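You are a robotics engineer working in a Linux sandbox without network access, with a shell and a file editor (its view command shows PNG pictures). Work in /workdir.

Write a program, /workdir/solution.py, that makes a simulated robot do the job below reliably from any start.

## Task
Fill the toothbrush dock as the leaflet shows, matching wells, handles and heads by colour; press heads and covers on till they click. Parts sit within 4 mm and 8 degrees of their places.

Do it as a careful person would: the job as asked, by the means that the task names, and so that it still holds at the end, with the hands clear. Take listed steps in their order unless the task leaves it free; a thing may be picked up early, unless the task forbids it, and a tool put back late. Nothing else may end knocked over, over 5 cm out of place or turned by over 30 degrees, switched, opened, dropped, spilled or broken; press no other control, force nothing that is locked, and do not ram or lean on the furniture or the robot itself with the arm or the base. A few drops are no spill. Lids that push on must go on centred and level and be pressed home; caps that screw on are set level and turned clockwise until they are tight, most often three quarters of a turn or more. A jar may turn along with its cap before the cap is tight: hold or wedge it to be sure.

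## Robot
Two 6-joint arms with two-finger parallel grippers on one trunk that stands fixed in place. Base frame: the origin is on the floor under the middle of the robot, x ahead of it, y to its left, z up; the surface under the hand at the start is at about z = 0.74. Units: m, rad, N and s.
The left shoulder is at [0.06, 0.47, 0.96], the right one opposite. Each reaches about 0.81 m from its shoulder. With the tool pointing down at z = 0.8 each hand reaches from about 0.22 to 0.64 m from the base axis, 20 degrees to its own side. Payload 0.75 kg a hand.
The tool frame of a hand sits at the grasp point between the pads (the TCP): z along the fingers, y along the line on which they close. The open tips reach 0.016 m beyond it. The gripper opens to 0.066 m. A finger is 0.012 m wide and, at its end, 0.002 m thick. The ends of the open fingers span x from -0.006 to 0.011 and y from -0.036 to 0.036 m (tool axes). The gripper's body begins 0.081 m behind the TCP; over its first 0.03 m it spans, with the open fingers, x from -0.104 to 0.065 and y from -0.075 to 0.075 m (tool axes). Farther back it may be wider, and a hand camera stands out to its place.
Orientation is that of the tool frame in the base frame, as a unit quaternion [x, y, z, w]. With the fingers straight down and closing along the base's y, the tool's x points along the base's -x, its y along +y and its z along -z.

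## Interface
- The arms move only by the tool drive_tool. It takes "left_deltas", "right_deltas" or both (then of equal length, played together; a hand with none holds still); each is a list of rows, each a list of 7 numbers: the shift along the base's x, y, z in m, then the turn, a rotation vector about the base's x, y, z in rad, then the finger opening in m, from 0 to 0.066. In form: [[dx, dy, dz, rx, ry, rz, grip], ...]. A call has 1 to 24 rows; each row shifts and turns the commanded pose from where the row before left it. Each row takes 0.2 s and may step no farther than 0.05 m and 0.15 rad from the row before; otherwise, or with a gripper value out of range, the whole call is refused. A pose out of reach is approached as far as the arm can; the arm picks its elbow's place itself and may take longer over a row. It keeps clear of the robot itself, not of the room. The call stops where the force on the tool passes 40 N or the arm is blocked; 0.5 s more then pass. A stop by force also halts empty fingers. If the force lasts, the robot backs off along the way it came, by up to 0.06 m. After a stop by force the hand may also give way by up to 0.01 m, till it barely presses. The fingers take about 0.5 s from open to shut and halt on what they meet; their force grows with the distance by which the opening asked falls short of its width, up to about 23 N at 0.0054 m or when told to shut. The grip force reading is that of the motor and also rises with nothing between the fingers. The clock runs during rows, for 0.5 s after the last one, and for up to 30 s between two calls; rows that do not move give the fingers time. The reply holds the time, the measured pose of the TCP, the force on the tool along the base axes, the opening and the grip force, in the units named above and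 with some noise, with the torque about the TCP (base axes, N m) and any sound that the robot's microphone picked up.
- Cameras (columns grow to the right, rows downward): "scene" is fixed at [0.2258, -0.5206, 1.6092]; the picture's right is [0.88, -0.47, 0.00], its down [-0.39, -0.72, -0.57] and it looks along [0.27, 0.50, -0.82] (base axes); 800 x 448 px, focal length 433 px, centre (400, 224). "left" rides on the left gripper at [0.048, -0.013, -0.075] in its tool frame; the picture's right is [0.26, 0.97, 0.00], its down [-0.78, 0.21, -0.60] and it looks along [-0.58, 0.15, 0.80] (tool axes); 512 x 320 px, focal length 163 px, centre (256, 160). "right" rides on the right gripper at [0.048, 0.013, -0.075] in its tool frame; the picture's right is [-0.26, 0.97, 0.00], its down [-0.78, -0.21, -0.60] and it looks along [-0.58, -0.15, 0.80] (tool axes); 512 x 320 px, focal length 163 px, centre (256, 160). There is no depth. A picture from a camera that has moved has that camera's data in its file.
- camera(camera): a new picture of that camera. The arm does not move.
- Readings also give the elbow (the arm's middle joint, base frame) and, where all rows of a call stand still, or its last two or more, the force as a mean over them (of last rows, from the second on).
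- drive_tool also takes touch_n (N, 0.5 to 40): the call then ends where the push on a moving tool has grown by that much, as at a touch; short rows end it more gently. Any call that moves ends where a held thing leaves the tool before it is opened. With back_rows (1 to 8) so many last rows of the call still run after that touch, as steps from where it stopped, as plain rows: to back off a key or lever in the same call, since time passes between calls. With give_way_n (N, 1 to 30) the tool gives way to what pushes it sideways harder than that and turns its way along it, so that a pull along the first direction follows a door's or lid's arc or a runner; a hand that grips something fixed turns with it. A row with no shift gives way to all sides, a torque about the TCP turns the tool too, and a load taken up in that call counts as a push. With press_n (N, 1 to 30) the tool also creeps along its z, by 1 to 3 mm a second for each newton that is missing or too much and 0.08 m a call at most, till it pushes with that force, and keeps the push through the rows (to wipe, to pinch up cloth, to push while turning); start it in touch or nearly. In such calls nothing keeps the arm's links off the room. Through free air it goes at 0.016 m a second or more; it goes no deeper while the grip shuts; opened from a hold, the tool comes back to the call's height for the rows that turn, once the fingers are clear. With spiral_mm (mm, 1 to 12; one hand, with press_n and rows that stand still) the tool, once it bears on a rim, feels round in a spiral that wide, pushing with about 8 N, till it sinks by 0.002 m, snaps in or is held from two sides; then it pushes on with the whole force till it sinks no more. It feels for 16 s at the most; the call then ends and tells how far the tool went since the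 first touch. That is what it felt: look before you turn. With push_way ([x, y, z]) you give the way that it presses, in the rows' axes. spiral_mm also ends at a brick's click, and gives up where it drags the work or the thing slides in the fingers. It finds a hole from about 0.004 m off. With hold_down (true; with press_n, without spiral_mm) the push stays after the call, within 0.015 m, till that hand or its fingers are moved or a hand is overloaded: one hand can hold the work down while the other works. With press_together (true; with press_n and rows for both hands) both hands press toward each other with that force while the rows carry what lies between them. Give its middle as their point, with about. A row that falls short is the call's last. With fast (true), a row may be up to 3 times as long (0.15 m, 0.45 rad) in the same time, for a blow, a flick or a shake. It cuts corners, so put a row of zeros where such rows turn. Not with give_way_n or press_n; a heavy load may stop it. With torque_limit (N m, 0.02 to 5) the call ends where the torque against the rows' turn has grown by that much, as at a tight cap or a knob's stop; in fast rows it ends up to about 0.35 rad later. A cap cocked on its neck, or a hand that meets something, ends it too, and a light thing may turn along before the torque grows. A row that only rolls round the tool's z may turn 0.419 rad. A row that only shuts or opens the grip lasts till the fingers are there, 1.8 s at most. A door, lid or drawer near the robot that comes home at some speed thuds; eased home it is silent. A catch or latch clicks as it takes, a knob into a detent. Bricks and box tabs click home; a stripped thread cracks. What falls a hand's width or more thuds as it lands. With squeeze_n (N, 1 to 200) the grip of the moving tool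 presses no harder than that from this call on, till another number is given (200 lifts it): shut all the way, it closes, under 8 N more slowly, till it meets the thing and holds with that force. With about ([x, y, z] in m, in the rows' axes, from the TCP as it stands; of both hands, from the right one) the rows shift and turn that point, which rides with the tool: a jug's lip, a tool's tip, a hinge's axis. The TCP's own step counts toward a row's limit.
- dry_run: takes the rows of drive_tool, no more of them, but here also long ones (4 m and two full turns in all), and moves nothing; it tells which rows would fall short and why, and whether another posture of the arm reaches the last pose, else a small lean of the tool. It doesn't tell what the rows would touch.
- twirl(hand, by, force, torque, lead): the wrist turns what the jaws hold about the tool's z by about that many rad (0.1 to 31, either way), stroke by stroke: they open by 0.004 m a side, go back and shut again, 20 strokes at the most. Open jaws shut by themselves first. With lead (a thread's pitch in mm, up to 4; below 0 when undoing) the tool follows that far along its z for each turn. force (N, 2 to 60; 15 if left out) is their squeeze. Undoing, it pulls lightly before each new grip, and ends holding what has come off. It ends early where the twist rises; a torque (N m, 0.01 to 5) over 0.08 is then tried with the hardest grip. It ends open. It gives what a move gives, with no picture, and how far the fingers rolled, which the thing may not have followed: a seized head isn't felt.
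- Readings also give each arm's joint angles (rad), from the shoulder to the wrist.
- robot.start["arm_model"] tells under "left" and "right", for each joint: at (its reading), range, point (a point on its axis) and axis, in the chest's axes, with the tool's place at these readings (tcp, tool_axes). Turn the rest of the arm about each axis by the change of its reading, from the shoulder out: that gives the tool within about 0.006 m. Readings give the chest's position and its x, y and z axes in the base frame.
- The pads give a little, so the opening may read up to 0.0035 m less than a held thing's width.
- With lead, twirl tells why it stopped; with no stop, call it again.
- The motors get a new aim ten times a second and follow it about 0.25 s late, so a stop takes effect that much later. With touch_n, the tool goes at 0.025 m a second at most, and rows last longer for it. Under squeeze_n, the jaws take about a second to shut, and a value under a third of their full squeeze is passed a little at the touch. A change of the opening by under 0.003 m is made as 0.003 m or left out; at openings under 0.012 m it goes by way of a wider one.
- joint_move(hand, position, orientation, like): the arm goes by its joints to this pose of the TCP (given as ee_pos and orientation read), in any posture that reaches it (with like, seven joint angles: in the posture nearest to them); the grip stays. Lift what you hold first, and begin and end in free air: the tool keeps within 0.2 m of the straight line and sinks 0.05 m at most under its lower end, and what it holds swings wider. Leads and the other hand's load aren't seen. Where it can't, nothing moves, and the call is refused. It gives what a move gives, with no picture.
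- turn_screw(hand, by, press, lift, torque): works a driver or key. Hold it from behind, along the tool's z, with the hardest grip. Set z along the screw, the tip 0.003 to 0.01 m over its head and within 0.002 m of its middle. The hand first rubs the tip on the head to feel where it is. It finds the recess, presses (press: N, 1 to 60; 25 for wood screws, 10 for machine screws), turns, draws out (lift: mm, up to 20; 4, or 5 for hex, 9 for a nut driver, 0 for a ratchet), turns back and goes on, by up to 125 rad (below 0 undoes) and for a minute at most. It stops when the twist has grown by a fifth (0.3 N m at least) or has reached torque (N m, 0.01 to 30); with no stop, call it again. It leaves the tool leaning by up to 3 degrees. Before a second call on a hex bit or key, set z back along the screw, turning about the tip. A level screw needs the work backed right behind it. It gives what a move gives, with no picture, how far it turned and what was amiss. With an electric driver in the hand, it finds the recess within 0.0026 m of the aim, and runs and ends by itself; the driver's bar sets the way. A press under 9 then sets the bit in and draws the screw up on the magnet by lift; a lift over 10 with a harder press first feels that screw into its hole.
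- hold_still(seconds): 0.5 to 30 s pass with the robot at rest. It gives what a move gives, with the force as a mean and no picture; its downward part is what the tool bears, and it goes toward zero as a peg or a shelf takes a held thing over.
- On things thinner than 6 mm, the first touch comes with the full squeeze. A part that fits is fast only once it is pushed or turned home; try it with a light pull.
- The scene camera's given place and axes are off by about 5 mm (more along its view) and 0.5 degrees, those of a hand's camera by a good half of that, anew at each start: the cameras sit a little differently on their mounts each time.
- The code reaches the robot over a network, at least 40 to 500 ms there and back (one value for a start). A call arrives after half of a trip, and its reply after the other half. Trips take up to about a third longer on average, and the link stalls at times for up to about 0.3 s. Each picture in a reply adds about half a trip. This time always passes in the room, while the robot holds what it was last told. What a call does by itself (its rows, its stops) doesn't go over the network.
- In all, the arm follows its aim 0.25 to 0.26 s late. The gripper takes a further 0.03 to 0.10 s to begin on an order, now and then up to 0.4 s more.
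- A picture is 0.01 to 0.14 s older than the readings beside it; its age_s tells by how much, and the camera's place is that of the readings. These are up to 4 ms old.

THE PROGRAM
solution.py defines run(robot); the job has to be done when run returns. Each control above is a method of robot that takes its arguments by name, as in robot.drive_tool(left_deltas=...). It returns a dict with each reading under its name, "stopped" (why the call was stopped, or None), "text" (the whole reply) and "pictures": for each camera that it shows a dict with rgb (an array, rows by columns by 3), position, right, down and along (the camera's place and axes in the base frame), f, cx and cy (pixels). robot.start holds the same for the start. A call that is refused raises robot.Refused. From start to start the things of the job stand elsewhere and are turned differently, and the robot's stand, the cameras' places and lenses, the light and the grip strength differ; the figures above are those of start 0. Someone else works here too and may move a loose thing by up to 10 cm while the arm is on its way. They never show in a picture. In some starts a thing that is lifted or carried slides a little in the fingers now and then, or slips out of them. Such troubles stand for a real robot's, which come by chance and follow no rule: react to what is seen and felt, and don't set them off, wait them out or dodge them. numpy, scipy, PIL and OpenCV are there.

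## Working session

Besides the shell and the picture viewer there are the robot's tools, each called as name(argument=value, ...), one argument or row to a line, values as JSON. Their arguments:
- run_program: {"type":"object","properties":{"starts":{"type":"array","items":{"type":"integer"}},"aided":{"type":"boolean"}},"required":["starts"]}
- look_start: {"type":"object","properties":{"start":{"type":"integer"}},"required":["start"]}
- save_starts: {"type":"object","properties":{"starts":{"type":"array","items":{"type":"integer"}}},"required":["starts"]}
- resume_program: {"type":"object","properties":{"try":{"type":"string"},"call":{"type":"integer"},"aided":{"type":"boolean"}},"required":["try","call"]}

Start 0 reads:
t: 0.0
left_ee_pos: [0.3469, 0.0657, 1.0001]
left_orientation: [0.003, 1.0, 0.011, -0.007]
left_contact_force: [-1.3, -0.4, 0.2]
left_ft_torque: [0.0, 0.04, 0.0]
left_width: 0.066
left_finger_force: 0.0
left_joint angles: [0.953, 0.52, 0.0, 1.021, 0.0, 1.625, 0.948]
left_elbow: [0.176, 0.306, 1.191]
right_ee_pos: [0.3146, -0.1614, 1.0731]
right_orientation: [-0.001, 1.0, -0.008, -0.006]
right_contact_force: [0.1, -0.7, 1.1]
right_ft_torque: [0.02, -0.04, 0.0]
right_width: 0.066
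right_finger_force: 0.0
right_joint angles: [0.881, 0.155, 0.0, 1.33, 0.0, 1.677, 0.878]
right_elbow: [0.1271, -0.3891, 1.2471]
chest position: [-0.0002, 0.0002, 0.9599]
chest axes: [[1.0, -0.0004, 0.0], [0.0004, 1.0, 0.0], [0.0, 0.0, 1.0]]
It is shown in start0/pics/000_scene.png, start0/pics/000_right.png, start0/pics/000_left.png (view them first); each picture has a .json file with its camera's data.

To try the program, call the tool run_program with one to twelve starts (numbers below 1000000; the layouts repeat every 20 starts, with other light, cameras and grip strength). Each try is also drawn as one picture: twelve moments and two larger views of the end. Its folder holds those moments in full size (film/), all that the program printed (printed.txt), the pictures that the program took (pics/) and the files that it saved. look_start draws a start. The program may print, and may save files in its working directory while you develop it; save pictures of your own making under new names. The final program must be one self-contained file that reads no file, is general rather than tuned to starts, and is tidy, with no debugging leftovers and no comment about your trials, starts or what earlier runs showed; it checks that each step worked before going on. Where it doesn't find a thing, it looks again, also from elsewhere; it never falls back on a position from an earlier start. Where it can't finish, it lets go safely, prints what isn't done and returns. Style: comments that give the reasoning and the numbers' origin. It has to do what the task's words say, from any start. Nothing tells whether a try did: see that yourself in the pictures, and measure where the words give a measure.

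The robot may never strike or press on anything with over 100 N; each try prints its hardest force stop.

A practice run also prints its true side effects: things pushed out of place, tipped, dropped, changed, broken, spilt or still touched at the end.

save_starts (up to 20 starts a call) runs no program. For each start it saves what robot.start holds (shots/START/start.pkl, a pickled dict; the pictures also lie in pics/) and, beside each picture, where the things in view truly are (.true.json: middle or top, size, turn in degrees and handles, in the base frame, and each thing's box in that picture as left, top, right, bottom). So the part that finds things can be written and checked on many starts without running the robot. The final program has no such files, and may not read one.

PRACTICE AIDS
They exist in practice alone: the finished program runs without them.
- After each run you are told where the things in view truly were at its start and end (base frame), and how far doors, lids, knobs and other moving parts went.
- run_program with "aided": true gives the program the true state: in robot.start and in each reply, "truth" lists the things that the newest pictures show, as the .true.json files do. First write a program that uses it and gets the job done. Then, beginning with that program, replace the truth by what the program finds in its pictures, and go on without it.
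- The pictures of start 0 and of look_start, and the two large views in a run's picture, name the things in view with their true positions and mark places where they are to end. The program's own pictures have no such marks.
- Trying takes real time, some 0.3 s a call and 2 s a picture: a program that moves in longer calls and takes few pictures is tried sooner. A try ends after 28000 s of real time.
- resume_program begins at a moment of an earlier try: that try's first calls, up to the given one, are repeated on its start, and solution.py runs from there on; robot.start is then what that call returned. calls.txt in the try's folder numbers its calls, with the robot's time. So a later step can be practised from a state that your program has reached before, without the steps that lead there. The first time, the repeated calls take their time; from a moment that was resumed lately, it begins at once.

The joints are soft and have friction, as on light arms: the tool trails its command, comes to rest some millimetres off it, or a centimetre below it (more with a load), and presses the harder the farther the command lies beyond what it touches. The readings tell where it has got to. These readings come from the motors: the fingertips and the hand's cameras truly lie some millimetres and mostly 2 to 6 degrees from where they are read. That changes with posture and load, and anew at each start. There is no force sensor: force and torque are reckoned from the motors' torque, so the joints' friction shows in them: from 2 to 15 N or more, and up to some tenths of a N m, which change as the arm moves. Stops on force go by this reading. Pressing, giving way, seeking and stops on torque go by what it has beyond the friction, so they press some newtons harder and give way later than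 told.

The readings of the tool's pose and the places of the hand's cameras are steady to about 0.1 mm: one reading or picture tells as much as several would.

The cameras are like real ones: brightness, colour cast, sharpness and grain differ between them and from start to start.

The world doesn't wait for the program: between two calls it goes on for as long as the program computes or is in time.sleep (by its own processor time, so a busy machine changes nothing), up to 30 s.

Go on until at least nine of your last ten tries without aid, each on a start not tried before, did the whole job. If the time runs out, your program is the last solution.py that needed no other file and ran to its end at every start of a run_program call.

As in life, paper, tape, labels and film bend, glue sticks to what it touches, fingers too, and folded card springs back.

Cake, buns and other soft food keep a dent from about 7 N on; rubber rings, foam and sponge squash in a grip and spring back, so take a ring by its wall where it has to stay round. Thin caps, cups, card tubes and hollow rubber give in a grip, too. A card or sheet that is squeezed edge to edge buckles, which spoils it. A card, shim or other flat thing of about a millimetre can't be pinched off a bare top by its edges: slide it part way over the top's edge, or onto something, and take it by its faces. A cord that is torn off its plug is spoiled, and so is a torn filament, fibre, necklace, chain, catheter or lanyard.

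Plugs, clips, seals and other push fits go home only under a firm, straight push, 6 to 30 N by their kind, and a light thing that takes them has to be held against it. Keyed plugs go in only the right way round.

```bash
cd /workdir && ls -laR . | head -50 && cat start0/pics/*.json | head -150; nproc; python3 --version
```

```text
.:
total 16
drwxr-xr-x  4 agent agent 4096 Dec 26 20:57 .
drwxr-xr-x 22 root  root  4096 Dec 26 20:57 ..
drwxr-xr-x  2 agent agent 4096 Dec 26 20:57 pics
drwxr-xr-x  3 agent agent 4096 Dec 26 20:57 start0

./pics:
total 8
drwxr-xr-x 2 agent agent 4096 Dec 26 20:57 .
drwxr-xr-x 4 agent agent 4096 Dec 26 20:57 ..

./start0:
total 12
drwxr-xr-x 3 agent agent 4096 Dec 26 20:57 .
drwxr-xr-x 4 agent agent 4096 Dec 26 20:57 ..
drwxr-xr-x 2 agent agent 4096 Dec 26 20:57 pics

./start0/pics:
total 1012
drwxr-xr-x 2 agent agent   4096 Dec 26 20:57 .
drwxr-xr-x 3 agent agent   4096 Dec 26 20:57 ..
-rw-r--r-- 1 agent agent    194 Jan  1  1970 000_left.json
-rw-r--r-- 1 agent agent 232270 Jan  1  1970 000_left.png
-rw-r--r-- 1 agent agent    198 Jan  1  1970 000_right.json
-rw-r--r-- 1 agent agent 244729 Jan  1  1970 000_right.png
-rw-r--r-- 1 agent agent    196 Jan  1  1970 000_scene.json
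-rw-r--r-- 1 agent agent 532489 Jan  1  1970 000_scene.png
{"position": [0.2996, 0.0512, 1.0752], "right": [-0.25, 0.968, 0.0237], "down": [0.7844, 0.188, 0.5911], "along": [0.5678, 0.1663, -0.8062], "f": 162.7, "cx": 256.0, "cy": 160.0, "age_s": 0.049}{"position": [0.2673, -0.1463, 1.1481], "right": [0.2548, 0.9669, -0.0173], "down": [0.7826, -0.1956, 0.591], "along": [0.568, -0.164, -0.8066], "f": 162.7, "cx": 256.0, "cy": 160.0, "age_s": 0.049}{"position": [0.2258, -0.5206, 1.6092], "right": [0.8817, -0.4718, 0.0], "down": [-0.387, -0.7232, -0.572], "along": [0.2699, 0.5044, -0.8202], "f": 433.0, "cx": 400.0, "cy": 224.0, "age_s": 0.03}2
Python 3.13.15
```

View /workdir/start0/pics/000_scene.png

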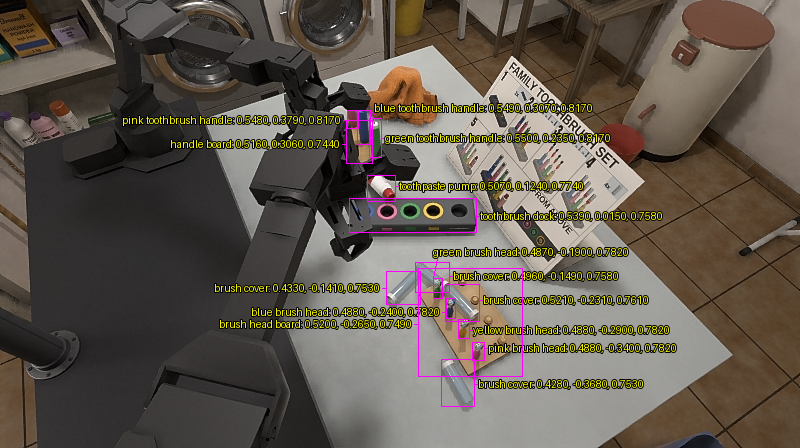

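View /workdir/start0/pics/000_right.png

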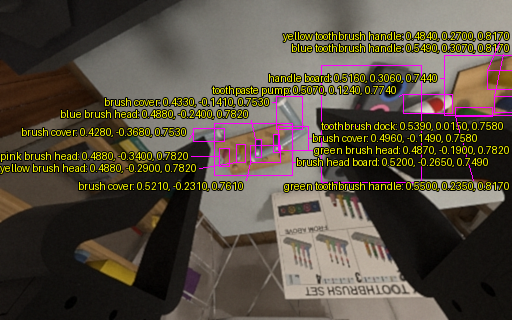

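View /workdir/start0/pics/000_left.png

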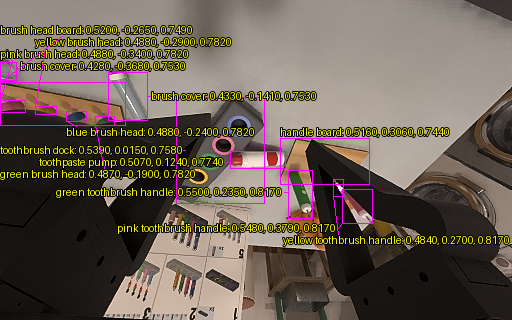

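save_starts(
  starts=[0,1,2,3,4,5,6,7,8,9,10,11,12,13,14,15,16,17,18,19],
)

```text
shots/0: start.pkl, pics/000_scene.true.json, pics/000_right.true.json, pics/000_left.true.json
shots/1: start.pkl, pics/000_scene.true.json, pics/000_right.true.json, pics/000_left.true.json
shots/2: start.pkl, pics/000_scene.true.json, pics/000_right.true.json, pics/000_left.true.json
shots/3: start.pkl, pics/000_scene.true.json, pics/000_right.true.json, pics/000_left.true.json
shots/4: start.pkl, pics/000_scene.true.json, pics/000_right.true.json, pics/000_left.true.json
shots/5: start.pkl, pics/000_scene.true.json, pics/000_right.true.json, pics/000_left.true.json
shots/6: start.pkl, pics/000_scene.true.json, pics/000_right.true.json, pics/000_left.true.json
shots/7: start.pkl, pics/000_scene.true.json, pics/000_right.true.json, pics/000_left.true.json
shots/8: start.pkl, pics/000_scene.true.json, pics/000_right.true.json, pics/000_left.true.json
shots/9: start.pkl, pics/000_scene.true.json, pics/000_right.true.json, pics/000_left.true.json
shots/10: start.pkl, pics/000_scene.true.json, pics/000_right.true.json, pics/000_left.true.json
shots/11: start.pkl, pics/000_scene.true.json, pics/000_right.true.json, pics/000_left.true.json
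shots/12: start.pkl, pics/000_scene.true.json, pics/000_right.true.json, pics/000_left.true.json
shots/13: start.pkl, pics/000_scene.true.json, pics/000_right.true.json, pics/000_left.true.json
shots/14: start.pkl, pics/000_scene.true.json, pics/000_right.true.json, pics/000_left.true.json
shots/15: start.pkl, pics/000_scene.true.json, pics/000_right.true.json, pics/000_left.true.json
shots/16: start.pkl, pics/000_scene.true.json, pics/000_right.true.json, pics/000_left.true.json
shots/17: start.pkl, pics/000_scene.true.json, pics/000_right.true.json, pics/000_left.true.json
shots/18: start.pkl, pics/000_scene.true.json, pics/000_right.true.json, pics/000_left.true.json
shots/19: start.pkl, pics/000_scene.true.json, pics/000_right.true.json, pics/000_left.true.json
```

```bash
cd /workdir && ls -R shots/0; cat shots/0/pics/000_scene.true.json; echo; python3 -c "
import pickle
d=pickle.load(open('shots/0/start.pkl','rb'))
for k,v in d.items():
    if k=='pictures':
        for c,p in v.items(): print(c,{a:(b.shape if hasattr(b,'shape') and a=='rgb' else b) for a,b in p.items()})
    else: print(k,repr(v))
"; pip list 2>/dev/null; free -g
```

```text
shots/0:
pics
start.pkl

shots/0/pics:
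000_left.json
000_left.png
000_left.true.json
000_right.json
000_right.png
000_right.true.json
000_scene.json
000_scene.png
000_scene.true.json
{"time_s": 0.0, "things": [{"name": "toothbrush dock", "centre": [0.539, 0.015, 0.758], "size": [0.3, 0.08, 0.036], "yaw": -27.0, "tilt": 0, "foot_top_z": [0.74, 0.776], "box": [349, 198, 476, 232]}, {"name": "blue toothbrush handle", "centre": [0.549, 0.307, 0.817], "size": [0.028, 0.028, 0.139], "yaw": -89.0, "tilt": 0, "foot_top_z": [0.748, 0.887], "box": [357, 110, 370, 144]}, {"name": "pink toothbrush handle", "centre": [0.548, 0.379, 0.817], "size": [0.028, 0.028, 0.139], "yaw": -89.0, "tilt": 0, "foot_top_z": [0.748, 0.887], "box": [347, 110, 358, 128]}, {"name": "green toothbrush handle", "centre": [0.55, 0.235, 0.817], "size": [0.028, 0.028, 0.139], "yaw": -89.0, "tilt": 0, "foot_top_z": [0.748, 0.887], "box": [369, 118, 381, 157]}, {"name": "yellow toothbrush handle", "centre": [0.484, 0.27, 0.817], "size": [0.028, 0.028, 0.139], "yaw": -89.0, "tilt": 0, "foot_top_z": [0.748, 0.887]}, {"name": "toothpaste pump", "centre": [0.507, 0.124, 0.774], "size": [0.034, 0.034, 0.126], "yaw": 88.0, "tilt": 73, "foot_top_z": [0.739, 0.809], "box": [367, 175, 395, 201]}, {"name": "blue brush head", "centre": [0.488, -0.24, 0.782], "size": [0.015, 0.015, 0.068], "yaw": -90.0, "tilt": 0, "foot_top_z": [0.748, 0.816], "box": [446, 298, 455, 318]}, {"name": "brush cover", "centre": [0.428, -0.368, 0.753], "size": [0.026, 0.026, 0.084], "yaw": 179.0, "tilt": 90, "foot_top_z": [0.739, 0.766], "box": [441, 359, 474, 406]}, {"name": "pink brush head", "centre": [0.488, -0.34, 0.782], "size": [0.015, 0.015, 0.068], "yaw": -90.0, "tilt": 0, "foot_top_z": [0.748, 0.816], "box": [472, 342, 484, 360]}, {"name": "brush cover", "centre": [0.496, -0.149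, 0.758], "size": [0.026, 0.026, 0.084], "yaw": 162.0, "tilt": 98, "foot_top_z": [0.737, 0.779], "box": [415, 262, 449, 292]}, {"name": "green brush head", "centre": [0.487, -0.19, 0.782], "size": [0.015, 0.015, 0.068], "yaw": -90.0, "tilt": 0, "foot_top_z": [0.748, 0.816], "box": [433, 278, 442, 298]}, {"name": "brush cover", "centre": [0.521, -0.231, 0.761], "size": [0.026, 0.026, 0.084], "yaw": -171.0, "tilt": 90, "foot_top_z": [0.743, 0.779], "box": [445, 284, 479, 321]}, {"name": "yellow brush head", "centre": [0.488, -0.29, 0.782], "size": [0.015, 0.015, 0.068], "yaw": -90.0, "tilt": 0, "foot_top_z": [0.748, 0.816], "box": [458, 319, 469, 338]}, {"name": "brush cover", "centre": [0.433, -0.141, 0.753], "size": [0.026, 0.026, 0.084], "yaw": 20.0, "tilt": 90, "foot_top_z": [0.74, 0.766], "box": [386, 271, 420, 304]}, {"name": "handle board", "centre": [0.516, 0.306, 0.744], "size": [0.2, 0.13, 0.008], "yaw": -89.0, "tilt": 0, "foot_top_z": [0.74, 0.748], "box": [346, 120, 372, 163]}, {"name": "brush head board", "centre": [0.52, -0.265, 0.749], "size": [0.2, 0.13, 0.019], "yaw": -90.0, "tilt": 0, "foot_top_z": [0.74, 0.759], "box": [418, 268, 522, 376]}]}
stopped None
text 't: 0.0\nleft_ee_pos: [0.3469, 0.0657, 1.0001]\nleft_orientation: [0.003, 1.0, 0.011, -0.007]\nleft_contact_force: [-1.3, -0.4, 0.2]\nleft_ft_torque: [0.0, 0.04, 0.0]\nleft_width: 0.066\nleft_finger_force: 0.0\nleft_joint angles: [0.953, 0.52, 0.0, 1.021, 0.0, 1.625, 0.948]\nleft_elbow: [0.176, 0.306, 1.191]\nright_ee_pos: [0.3146, -0.1614, 1.0731]\nright_orientation: [-0.001, 1.0, -0.008, -0.006]\nright_contact_force: [0.1, -0.7, 1.1]\nright_ft_torque: [0.02, -0.04, 0.0]\nright_width: 0.066\nright_finger_force: 0.0\nright_joint angles: [0.881, 0.155, 0.0, 1.33, 0.0, 1.677, 0.878]\nright_elbow: [0.1271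, -0.3891, 1.2471]\nchest position: [-0.0002, 0.0002, 0.9599]\nchest axes: [[1.0, -0.0004, 0.0], [0.0004, 1.0, 0.0], [0.0, 0.0, 1.0]]'
t 0.0
left_ee_pos [0.3469, 0.0657, 1.0001]
left_orientation [0.003, 1.0, 0.011, -0.007]
left_contact_force [-1.3, -0.4, 0.2]
left_ft_torque [0.0, 0.04, 0.0]
left_width 0.066
left_finger_force 0.0
left_joint angles [0.953, 0.52, 0.0, 1.021, 0.0, 1.625, 0.948]
left_elbow [0.176, 0.306, 1.191]
right_ee_pos [0.3146, -0.1614, 1.0731]
right_orientation [-0.001, 1.0, -0.008, -0.006]
right_contact_force [0.1, -0.7, 1.1]
right_ft_torque [0.02, -0.04, 0.0]
right_width 0.066
right_finger_force 0.0
right_joint angles [0.881, 0.155, 0.0, 1.33, 0.0, 1.677, 0.878]
right_elbow [0.1271, -0.3891, 1.2471]
chest position [-0.0002, 0.0002, 0.9599]
chest axes [[1.0, -0.0004, 0.0], [0.0004, 1.0, 0.0], [0.0, 0.0, 1.0]]
scene {'position': array([ 0.2258, -0.5206,  1.6092]), 'right': array([ 0.8817, -0.4718,  0.    ]), 'down': array([-0.387 , -0.7232, -0.572 ]), 'along': array([ 0.2699,  0.5044, -0.8202]), 'f': 433.0, 'cx': 400.0, 'cy': 224.0, 'age_s': 0.03, 'rgb': (448, 800, 3)}
right {'position': array([ 0.2673, -0.1463,  1.1481]), 'right': array([ 0.2548,  0.9669, -0.0173]), 'down': array([ 0.7826, -0.1956,  0.591 ]), 'along': array([ 0.568 , -0.164 , -0.8066]), 'f': 162.7, 'cx': 256.0, 'cy': 160.0, 'age_s': 0.049, 'rgb': (320, 512, 3)}
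left {'position': array([0.2996, 0.0512, 1.0752]), 'right': array([-0.25  ,  0.968 ,  0.0237]), 'down': array([0.7844, 0.188 , 0.5911]), 'along': array([ 0.5678,  0.1663, -0.8062]), 'f': 162.7, 'cx': 256.0, 'cy': 160.0, 'age_s': 0.049, 'rgb': (320, 512, 3)}
arm_model {'left': {'at': [0.95382, 0.51993, 0.0, 1.02084, -0.00017, 1.62577, 0.94771], 'range': [[-3.05433, 3.05433], [-1.81514, 1.22173], [0.0, 0.0], [0.03491, 3.10669], [-3.05433, 3.05433], [-1.8326, 2.19911], [-3.05433, 3.05433]], 'point': [[0.06, 0.47, -0.048], [0.06, 0.47, 0.0], [0.06, 0.47, 0.0], [0.1761, 0.3063, 0.2308], [0.2918, 0.1432, 0.2368], [0.3496, 0.0617, 0.2398], [0.3481, 0.0638, 0.1351]], 'axis': [[0.0, 0.0, -1.0], [0.8156, 0.5786, 0.0], [0.0, 0.0, 0.0], [0.8156, 0.5786, 0.0], [-0.5783, 0.8153, -0.03], [0.8156, 0.5786, 0.0001], [0.0143, -0.0204, 0.9997]], 'slides': [False, False, False, False, False, False, False], 'tcp': [0.3469, 0.0658, 0.0401], 'tool_axes': [[-0.9999, 0.0051, 0.0136], [0.0054, 0.9998, 0.0203], [-0.0135, 0.0204, -0.9997]]}, 'right': {'at': [0.88122, 0.15516, 0.0, 1.32959, 0.0, 1.67709, 0.87825], 'range': [[-3.05433, 3.05433], [-1.81514, 1.22173], [0.0, 0.0], [0.03491, 3.10669], [-3.05433, 3.05433], [-1.8326, 2.19911], [-3.05433, 3.05433]], 'point': [[0.06, -0.47, -0.0481], [0.06, -0.47, 0.0], [0.06, -0.47, 0.0], [0.1269, -0.3888, 0.2872], [0.2537, -0.2351, 0.3044], [0.3171, -0.1582, 0.313], [0.3158, -0.1599, 0.2083]], 'axis': [[0.0, 0.0, 1.0], [-0.7715, 0.6362, 0.0], [0.0, 0.0, 0.0], [-0.7715, 0.6362, 0.0], [0.6339, 0.7686, 0.086], [-0.7715, 0.6363, -0.0001], [-0.0128, -0.0156, -0.9998]], 'slides': [False, False, False, False, False, False, False], 'tcp': [0.3146, -0.1614, 0.1133], 'tool_axes': [[-0.9999, -0.0021, 0.012], [-0.0023, 0.9999, -0.0155], [-0.012, -0.0156, -0.9998]]}}
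               total        used        free      shared  buff/cache   available
Mem:               3           0           3           0           0           3
Swap:              0           0           0
```

View /workdir/shots/0/pics/000_scene.png

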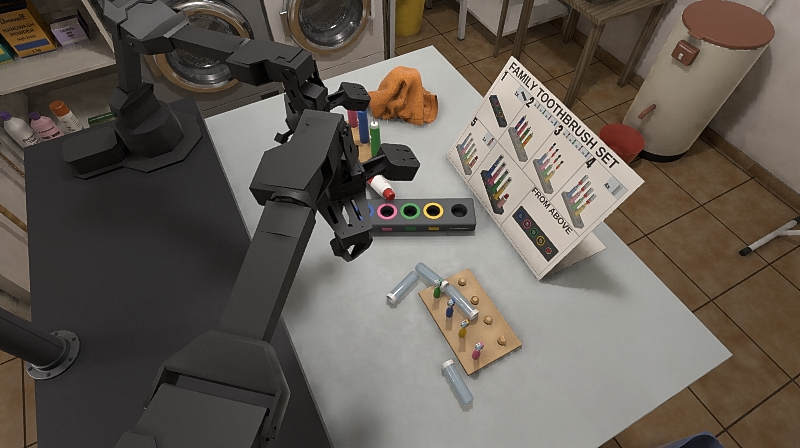

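```bash
cd /workdir && mkdir -p work && cat > work/show.py <<'E'
import json,sys
for s in range(20):
    th={}
    seen=[]
    for c in ['scene','left','right']:
        for t in json.load(open(f'shots/{s}/pics/000_{c}.true.json'))['things']:
            key=(t['name'],tuple(t['centre']))
            if key not in th: th[key]=t
    print('== start',s)
    for k in sorted(th):
        t=th[k]
        print('  ',t['name'].ljust(26),t['centre'],t['size'],'yaw',t['yaw'],'tilt',t['tilt'],t['foot_top_z'], {a:b for a,b in t.items() if a not in('name','centre','size','yaw','tilt','foot_top_z','box')} or '')
E
python3 work/show.py | head -150
python3 -c "
from PIL import Image
for k in range(5):
    W=Image.new('RGB',(1600,896))
    for i in range(4):
        W.paste(Image.open(f'shots/{4*k+i}/pics/000_scene.png'),((i%2)*800,(i//2)*448))
    W.save(f'work/m{k}.png')
"
```

```text
== start 0
   blue brush head            [0.488, -0.24, 0.782] [0.015, 0.015, 0.068] yaw -90.0 tilt 0 [0.748, 0.816] 
   blue toothbrush handle     [0.549, 0.307, 0.817] [0.028, 0.028, 0.139] yaw -89.0 tilt 0 [0.748, 0.887] 
   brush cover                [0.428, -0.368, 0.753] [0.026, 0.026, 0.084] yaw 179.0 tilt 90 [0.739, 0.766] 
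   brush cover                [0.433, -0.141, 0.753] [0.026, 0.026, 0.084] yaw 20.0 tilt 90 [0.74, 0.766] 
   brush cover                [0.496, -0.149, 0.758] [0.026, 0.026, 0.084] yaw 162.0 tilt 98 [0.737, 0.779] 
   brush cover                [0.521, -0.231, 0.761] [0.026, 0.026, 0.084] yaw -171.0 tilt 90 [0.743, 0.779] 
   brush head board           [0.52, -0.265, 0.749] [0.2, 0.13, 0.019] yaw -90.0 tilt 0 [0.74, 0.759] 
   green brush head           [0.487, -0.19, 0.782] [0.015, 0.015, 0.068] yaw -90.0 tilt 0 [0.748, 0.816] 
   green toothbrush handle    [0.55, 0.235, 0.817] [0.028, 0.028, 0.139] yaw -89.0 tilt 0 [0.748, 0.887] 
   handle board               [0.516, 0.306, 0.744] [0.2, 0.13, 0.008] yaw -89.0 tilt 0 [0.74, 0.748] 
   pink brush head            [0.488, -0.34, 0.782] [0.015, 0.015, 0.068] yaw -90.0 tilt 0 [0.748, 0.816] 
   pink toothbrush handle     [0.548, 0.379, 0.817] [0.028, 0.028, 0.139] yaw -89.0 tilt 0 [0.748, 0.887] 
   toothbrush dock            [0.539, 0.015, 0.758] [0.3, 0.08, 0.036] yaw -27.0 tilt 0 [0.74, 0.776] 
   toothpaste pump            [0.507, 0.124, 0.774] [0.034, 0.034, 0.126] yaw 88.0 tilt 73 [0.739, 0.809] 
   yellow brush head          [0.488, -0.29, 0.782] [0.015, 0.015, 0.068] yaw -90.0 tilt 0 [0.748, 0.816] 
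   yellow toothbrush handle   [0.484, 0.27, 0.817] [0.028, 0.028, 0.139] yaw -89.0 tilt 0 [0.748, 0.887] 
== start 1
   blue brush head            [0.487, -0.241, 0.782] [0.015, 0.015, 0.068] yaw -87.0 tilt 0 [0.748, 0.816] 
   blue toothbrush handle     [0.551, 0.297, 0.817] [0.028, 0.028, 0.139] yaw -86.0 tilt 0 [0.748, 0.887] 
   brush cover                [0.341, -0.228, 0.753] [0.026, 0.026, 0.084] yaw -156.0 tilt 90 [0.736, 0.77] 
   brush cover                [0.411, -0.33, 0.753] [0.026, 0.026, 0.084] yaw -154.0 tilt 90 [0.735, 0.771] 
   brush cover                [0.446, -0.452, 0.753] [0.026, 0.026, 0.084] yaw -121.0 tilt 90 [0.737, 0.768] 
   brush cover                [0.557, -0.421, 0.753] [0.026, 0.026, 0.084] yaw 71.0 tilt 90 [0.738, 0.768] 
   brush head board           [0.52, -0.265, 0.749] [0.2, 0.13, 0.019] yaw -87.0 tilt 0 [0.74, 0.759] 
   green brush head           [0.485, -0.191, 0.782] [0.015, 0.015, 0.068] yaw -87.0 tilt 0 [0.748, 0.816] 
   green toothbrush handle    [0.556, 0.225, 0.817] [0.028, 0.028, 0.139] yaw -86.0 tilt 0 [0.748, 0.887] 
   handle board               [0.518, 0.294, 0.744] [0.2, 0.13, 0.008] yaw -86.0 tilt 0 [0.74, 0.748] 
   pink brush head            [0.492, -0.341, 0.782] [0.015, 0.015, 0.068] yaw -87.0 tilt 0 [0.748, 0.816] 
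   pink toothbrush handle     [0.546, 0.368, 0.817] [0.028, 0.028, 0.139] yaw -86.0 tilt 0 [0.748, 0.887] 
   toothbrush dock            [0.514, 0.008, 0.758] [0.3, 0.08, 0.036] yaw 37.0 tilt 0 [0.74, 0.776] 
   toothpaste pump            [0.489, 0.349, 0.811] [0.034, 0.034, 0.126] yaw -50.0 tilt 0 [0.748, 0.874] 
   yellow brush head          [0.49, -0.291, 0.782] [0.015, 0.015, 0.068] yaw -87.0 tilt 0 [0.748, 0.816] 
   yellow toothbrush handle   [0.488, 0.256, 0.817] [0.028, 0.028, 0.139] yaw -86.0 tilt 0 [0.748, 0.887] 
== start 2
   blue brush head            [0.5, -0.182, 0.782] [0.015, 0.015, 0.068] yaw -84.0 tilt 0 [0.748, 0.816] 
   blue toothbrush handle     [0.555, 0.37, 0.817] [0.028, 0.028, 0.139] yaw -93.0 tilt 0 [0.748, 0.887] 
   brush cover                [0.428, -0.238, 0.753] [0.026, 0.026, 0.084] yaw -167.0 tilt 90 [0.739, 0.767] 
   brush cover                [0.43, -0.161, 0.753] [0.026, 0.026, 0.084] yaw -145.0 tilt 90 [0.735, 0.771] 
   brush cover                [0.47, -0.346, 0.753] [0.026, 0.026, 0.084] yaw 96.0 tilt 90 [0.74, 0.766] 
   brush cover                [0.531, -0.38, 0.753] [0.026, 0.026, 0.084] yaw 49.0 tilt 90 [0.737, 0.768] 
   brush head board           [0.535, -0.203, 0.749] [0.2, 0.13, 0.019] yaw -84.0 tilt 0 [0.74, 0.759] 
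   green brush head           [0.495, -0.132, 0.782] [0.015, 0.015, 0.068] yaw -84.0 tilt 0 [0.748, 0.816] 
   green toothbrush handle    [0.552, 0.298, 0.817] [0.028, 0.028, 0.139] yaw -93.0 tilt 0 [0.748, 0.887] 
   handle board               [0.522, 0.372, 0.744] [0.2, 0.13, 0.008] yaw -93.0 tilt 0 [0.74, 0.748] 
   pink brush head            [0.511, -0.281, 0.782] [0.015, 0.015, 0.068] yaw -84.0 tilt 0 [0.748, 0.816] 
   pink toothbrush handle     [0.559, 0.442, 0.817] [0.028, 0.028, 0.139] yaw -93.0 tilt 0 [0.748, 0.887] 
   toothbrush dock            [0.491, 0.146, 0.758] [0.3, 0.08, 0.036] yaw -169.0 tilt 0 [0.74, 0.776] 
   toothpaste pump            [0.49, 0.428, 0.811] [0.034, 0.034, 0.126] yaw -116.0 tilt 0 [0.748, 0.874] 
   yellow brush head          [0.506, -0.232, 0.782] [0.015, 0.015, 0.068] yaw -84.0 tilt 0 [0.748, 0.816] 
   yellow toothbrush handle   [0.488, 0.337, 0.817] [0.028, 0.028, 0.139] yaw -93.0 tilt 0 [0.748, 0.887] 
== start 3
   blue brush head            [0.538, -0.14, 0.782] [0.015, 0.015, 0.068] yaw -90.0 tilt 0 [0.748, 0.816] 
   blue toothbrush handle     [0.618, 0.415, 0.817] [0.028, 0.028, 0.139] yaw -88.0 tilt 0 [0.748, 0.887] 
   brush cover                [0.477, -0.068, 0.753] [0.026, 0.026, 0.084] yaw 82.0 tilt 90 [0.74, 0.766] 
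   brush cover                [0.513, -0.301, 0.753] [0.026, 0.026, 0.084] yaw 28.0 tilt 90 [0.74, 0.766] 
   brush cover                [0.571, -0.304, 0.753] [0.026, 0.026, 0.084] yaw 30.0 tilt 90 [0.74, 0.766] 
   brush cover                [0.607, -0.04, 0.752] [0.026, 0.026, 0.084] yaw 93.0 tilt 90 [0.734, 0.77] 
   brush head board           [0.57, -0.165, 0.749] [0.2, 0.13, 0.019] yaw -90.0 tilt 0 [0.74, 0.759] 
   green brush head           [0.538, -0.09, 0.782] [0.015, 0.015, 0.068] yaw -90.0 tilt 0 [0.748, 0.816] 
   green toothbrush handle    [0.621, 0.343, 0.817] [0.028, 0.028, 0.139] yaw -88.0 tilt 0 [0.748, 0.887] 
   handle board               [0.585, 0.413, 0.744] [0.2, 0.13, 0.008] yaw -88.0 tilt 0 [0.74, 0.748] 
   pink brush head            [0.538, -0.24, 0.782] [0.015, 0.015, 0.068] yaw -90.0 tilt 0 [0.748, 0.816] 
   pink toothbrush handle     [0.615, 0.487, 0.817] [0.028, 0.028, 0.139] yaw -88.0 tilt 0 [0.748, 0.887] 
   toothbrush dock            [0.589, 0.123, 0.758] [0.3, 0.08, 0.036] yaw -86.0 tilt 0 [0.74, 0.776] 
   toothpaste pump            [0.523, 0.428, 0.811] [0.034, 0.034, 0.126] yaw 90.0 tilt 0 [0.748, 0.874] 
   yellow brush head          [0.538, -0.19, 0.782] [0.015, 0.015, 0.068] yaw -90.0 tilt 0 [0.748, 0.816] 
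   yellow toothbrush handle   [0.554, 0.376, 0.817] [0.028, 0.028, 0.139] yaw -88.0 tilt 0 [0.748, 0.887] 
== start 4
   blue brush head            [0.488, -0.19, 0.782] [0.015, 0.015, 0.068] yaw -90.0 tilt 0 [0.748, 0.816] 
   blue toothbrush handle     [0.564, 0.34, 0.817] [0.028, 0.028, 0.139] yaw -98.0 tilt 0 [0.748, 0.887] 
   brush cover                [0.475, -0.358, 0.753] [0.026, 0.026, 0.084] yaw -96.0 tilt 90 [0.734, 0.771] 
   brush cover                [0.524, -0.053, 0.753] [0.026, 0.026, 0.084] yaw -94.0 tilt 90 [0.735, 0.771] 
   brush cover                [0.529, -0.345, 0.757] [0.026, 0.026, 0.084] yaw -156.0 tilt 84 [0.739, 0.775] 
   brush cover                [0.552, -0.24, 0.79] [0.026, 0.026, 0.084] yaw -90.0 tilt 0 [0.748, 0.832] 
   brush head board           [0.52, -0.215, 0.749] [0.2, 0.13, 0.019] yaw -90.0 tilt 0 [0.74, 0.759] 
   green brush head           [0.488, -0.14, 0.782] [0.015, 0.015, 0.068] yaw -90.0 tilt 0 [0.748, 0.816] 
   green toothbrush handle    [0.554, 0.268, 0.817] [0.028, 0.028, 0.139] yaw -98.0 tilt 0 [0.748, 0.887] 
   pink brush head            [0.488, -0.29, 0.782] [0.015, 0.015, 0.068] yaw -90.0 tilt 0 [0.748, 0.816] 
   pink toothbrush handle     [0.575, 0.411, 0.817] [0.028, 0.028, 0.139] yaw -98.0 tilt 0 [0.748, 0.887] 
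   toothbrush dock            [0.513, 0.063, 0.758] [0.3, 0.08, 0.036] yaw -157.0 tilt 0 [0.74, 0.776] 
   toothpaste pump            [0.575, 0.516, 0.757] [0.034, 0.034, 0.126] yaw -11.0 tilt 90 [0.736, 0.778] 
   yellow brush head          [0.488, -0.24, 0.782] [0.015, 0.015, 0.068] yaw -90.0 tilt 0 [0.748, 0.816] 
   yellow toothbrush handle   [0.494, 0.314, 0.817] [0.028, 0.028, 0.139] yaw -98.0 tilt 0 [0.748, 0.887] 
== start 5
   blue brush head            [0.533, -0.243, 0.782] [0.015, 0.015, 0.068] yaw -90.0 tilt 0 [0.748, 0.816] 
   blue toothbrush handle     [0.6, 0.292, 0.817] [0.028, 0.028, 0.139] yaw -97.0 tilt 0 [0.748, 0.887] 
   brush cover                [0.476, -0.336, 0.758] [0.026, 0.026, 0.084] yaw 99.0 tilt 97 [0.735, 0.78] 
   brush cover                [0.531, -0.423, 0.753] [0.026, 0.026, 0.084] yaw 2.0 tilt 90 [0.738, 0.768] 
   brush cover                [0.537, -0.08, 0.753] [0.026, 0.026, 0.084] yaw -118.0 tilt 90 [0.735, 0.77] 
   brush cover                [0.574, -0.395, 0.757] [0.026, 0.026, 0.084] yaw -150.0 tilt 84 [0.736, 0.778] 
   brush head board           [0.566, -0.267, 0.749] [0.2, 0.13, 0.019] yaw -90.0 tilt 0 [0.74, 0.759] 
   green brush head           [0.533, -0.193, 0.782] [0.015, 0.015, 0.068] yaw -90.0 tilt 0 [0.748, 0.816] 
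   green toothbrush handle    [0.591, 0.221, 0.817] [0.028, 0.028, 0.139] yaw -97.0 tilt 0 [0.748, 0.887] 
   pink brush head            [0.534, -0.343, 0.782] [0.015, 0.015, 0.068] yaw -90.0 tilt 0 [0.748, 0.816] 
   pink toothbrush handle     [0.608, 0.364, 0.817] [0.028, 0.028, 0.139] yaw -97.0 tilt 0 [0.748, 0.887] 
   toothbrush dock            [0.572, 0.071, 0.758] [0.3, 0.08, 0.036] yaw 163.0 tilt 0 [0.74, 0.776] 
   toothpaste pump            [0.478, 0.264, 0.803] [0.034, 0.034, 0.126] yaw 147.0 tilt 0 [0.74, 0.866] 
   yellow brush head          [0.534, -0.293, 0.782] [0.015, 0.015, 0.068] yaw -90.0 tilt 0 [0.748, 0.816] 
   yellow toothbrush handle   [0.53, 0.264, 0.817] [0.028, 0.028, 0.139] yaw -97.0 tilt 0 [0.748, 0.887] 
== start 6
   blue brush head            [0.488, -0.19, 0.782] [0.015, 0.015, 0.068] yaw -90.0 tilt 0 [0.748, 0.816] 
   blue toothbrush handle     [0.542, 0.356, 0.817] [0.028, 0.028, 0.139] yaw -90.0 tilt 0 [0.748, 0.887] 
   brush cover                [0.426, -0.333, 0.753] [0.026, 0.026, 0.084] yaw 105.0 tilt 90 [0.74, 0.766] 
   brush cover                [0.467, -0.33, 0.758] [0.026, 0.026, 0.084] yaw -141.0 tilt 99 [0.736, 0.78] 
   brush cover                [0.527, -0.332, 0.759] [0.026, 0.026, 0.084] yaw -87.0 tilt 82 [0.74, 0.777] 
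   brush cover                [0.528, -0.221, 0.76] [0.026, 0.026, 0.084] yaw 8.0 tilt 90 [0.745, 0.776] 
   brush head board           [0.52, -0.215, 0.749] [0.2, 0.13, 0.019] yaw -90.0 tilt 0 [0.74, 0.759] 
   green brush head           [0.488, -0.14, 0.782] [0.015, 0.015, 0.068] yaw -90.0 tilt 0 [0.748, 0.816] 
   green toothbrush handle    [0.541, 0.284, 0.817] [0.028, 0.028, 0.139] yaw -90.0 tilt 0 [0.748, 0.887] 
   handle board               [0.509, 0.356, 0.744] [0.2, 0.13, 0.008] yaw -90.0 tilt 0 [0.74, 0.748] 
   pink brush head            [0.488, -0.29, 0.782] [0.015, 0.015, 0.068] yaw -90.0 tilt 0 [0.748, 0.816] 
   pink toothbrush handle     [0.542, 0.428, 0.817] [0.028, 0.028, 0.139] yaw -90.0 tilt 0 [0.748, 0.887] 
   toothbrush dock            [0.547, 0.049, 0.758] [0.3, 0.08, 0.036] yaw -141.0 tilt 0 [0.74, 0.776] 
   toothpaste pump            [0.455, 0.536, 0.757] [0.034, 0.034, 0.126] yaw -179.0 tilt 90 [0.737, 0.777] 
   yellow brush head          [0.488, -0.24, 0.782] [0.015, 0.015, 0.068] yaw -90.0 tilt 0 [0.748, 0.816] 
   yellow toothbrush handle   [0.476, 0.32, 0.817] [0.028, 0.028, 0.139] yaw -90.0 tilt 0 [0.748, 0.887] 
== start 7
   blue brush head            [0.491, -0.194, 0.782] [0.015, 0.015, 0.068] yaw -85.0 tilt 0 [0.748, 0.816] 
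   blue toothbrush handle     [0.55, 0.359, 0.817] [0.028, 0.028, 0.139] yaw -96.0 tilt 0 [0.748, 0.887] 
   brush cover                [0.384, -0.36, 0.753] [0.026, 0.026, 0.084] yaw -135.0 tilt 90 [0.737, 0.769] 
   brush cover                [0.513, -0.363, 0.753] [0.026, 0.026, 0.084] yaw -34.0 tilt 90 [0.736, 0.77] 
   brush cover                [0.57, -0.268, 0.761] [0.026, 0.026, 0.084] yaw 61.0 tilt 90 [0.746, 0.775] 
   brush cover                [0.591, -0.4, 0.753] [0.026, 0.026, 0.084] yaw 116.0 tilt 90 [0.737, 0.769] 
   brush head board           [0.525, -0.216, 0.749] [0.2, 0.13, 0.019] yaw -85.0 tilt 0 [0.74, 0.759] 
   green brush head           [0.487, -0.144, 0.782] [0.015, 0.015, 0.068] yaw -85.0 tilt 0 [0.748, 0.816] 
   green toothbrush handle    [0.543, 0.288, 0.817] [0.028, 0.028, 0.139] yaw -96.0 tilt 0 [0.748, 0.887] 
   handle board               [0.517, 0.363, 0.744] [0.2, 0.13, 0.008] yaw -96.0 tilt 0 [0.74, 0.748] 
   pink brush head            [0.499, -0.294, 0.782] [0.015, 0.015, 0.068] yaw -85.0 tilt 0 [0.748, 0.816] 
   pink toothbrush handle     [0.557, 0.431, 0.817] [0.028, 0.028, 0.139] yaw -96.0 tilt 0 [0.748, 0.887] 
   toothbrush dock            [0.518, 0.088, 0.758] [0.3, 0.08, 0.036] yaw 126.0 tilt 0 [0.74, 0.776] 
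   toothpaste pump            [0.376, 0.435, 0.757] [0.034, 0.034, 0.126] yaw -94.0 tilt 90 [0.737, 0.777] 
   yellow brush head          [0.495, -0.244, 0.782] [0.015, 0.015, 0.068] yaw -85.0 tilt 0 [0.748, 0.816] 
   yellow toothbrush handle   [0.481, 0.33, 0.817] [0.028, 0.028, 0.139] yaw -96.0 tilt 0 [0.748, 0.887] 
== start 8
   blue brush head            [0.522, -0.238, 0.782] [0.015, 0.015, 0.068] yaw -87.0 tilt 0 [0.748, 0.816] 
   blue toothbrush handle     [0.612, 0.305, 0.817] [0.028, 0.028, 0.139] yaw -88.0 tilt 0 [0.748, 0.887] 
   brush cover                [0.378, -0.215, 0.753] [0.026, 0.026, 0.084] yaw 180.0 tilt 90 [0.735, 0.771] 
   brush cover                [0.4, -0.306, 0.753] [0.026, 0.026, 0.084] yaw 157.0 tilt 90 [0.735, 0.771] 
   brush cover                [0.542, -0.378, 0.757] [0.026, 0.026, 0.084] yaw -27.0 tilt 84 [0.74, 0.775] 
   brush cover                [0.602, -0.38, 0.756] [0.026, 0.026, 0.084] yaw -101.0 tilt 96 [0.736, 0.777] 
   brush head board           [0.555, -0.261, 0.749] [0.2, 0.13, 0.019] yaw -87.0 tilt 0 [0.74, 0.759] 
   green brush head           [0.519, -0.188, 0.782] [0.015, 0.015, 0.068] yaw -87.0 tilt 0 [0.748, 0.816] 
   green toothbrush handle    [0.615, 0.233, 0.817] [0.028, 0.028, 0.139] yaw -88.0 tilt 0 [0.748, 0.887] 
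   handle board               [0.579, 0.304, 0.744] [0.2, 0.13, 0.008] yaw -88.0 tilt 0 [0.74, 0.748] 
   pink brush head            [0.527, -0.338, 0.782] [0.015, 0.015, 0.068] yaw -87.0 tilt 0 [0.748, 0.816] 
   pink toothbrush handle     [0.609, 0.377, 0.817] [0.028, 0.028, 0.139] yaw -88.0 tilt 0 [0.748, 0.887] 
   toothbrush dock            [0.581, 0.009, 0.758] [0.3, 0.08, 0.036] yaw -92.0 tilt 0 [0.74, 0.776] 
   toothpaste pump            [0.441, 0.111, 0.757] [0.034, 0.034, 0.126] yaw -80.0 tilt 90 [0.734, 0.78] 
   yellow brush head          [0.524, -0.288, 0.782] [0.015, 0.015, 0.068] yaw -87.0 tilt 0 [0.748, 0.816] Traceback (most recent call last):
  File "/workdir/work/show.py", line 12, in <module>
    print('  ',t['name'].ljust(26),t['centre'],t['size'],'yaw',t['yaw'],'tilt',t['tilt'],t['foot_top_z'], {a:b for a,b in t.items() if a not in('name','centre','size','yaw','tilt','foot_top_z','box')} or '')
    ~~~~~^^^^^^^^^^^^^^^^^^^^^^^^^^^^^^^^^^^^^^^^^^^^^^^^^^^^^^^^^^^^^^^^^^^^^^^^^^^^^^^^^^^^^^^^^^^^^^^^^^^^^^^^^^^^^^^^^^^^^^^^^^^^^^^^^^^^^^^^^^^^^^^^^^^^^^^^^^^^^^^^^^^^^^^^^^^^^^^^^^^^^^^^^^^^^^^^^^^^^^
BrokenPipeError: [Errno 32] Broken pipe
```

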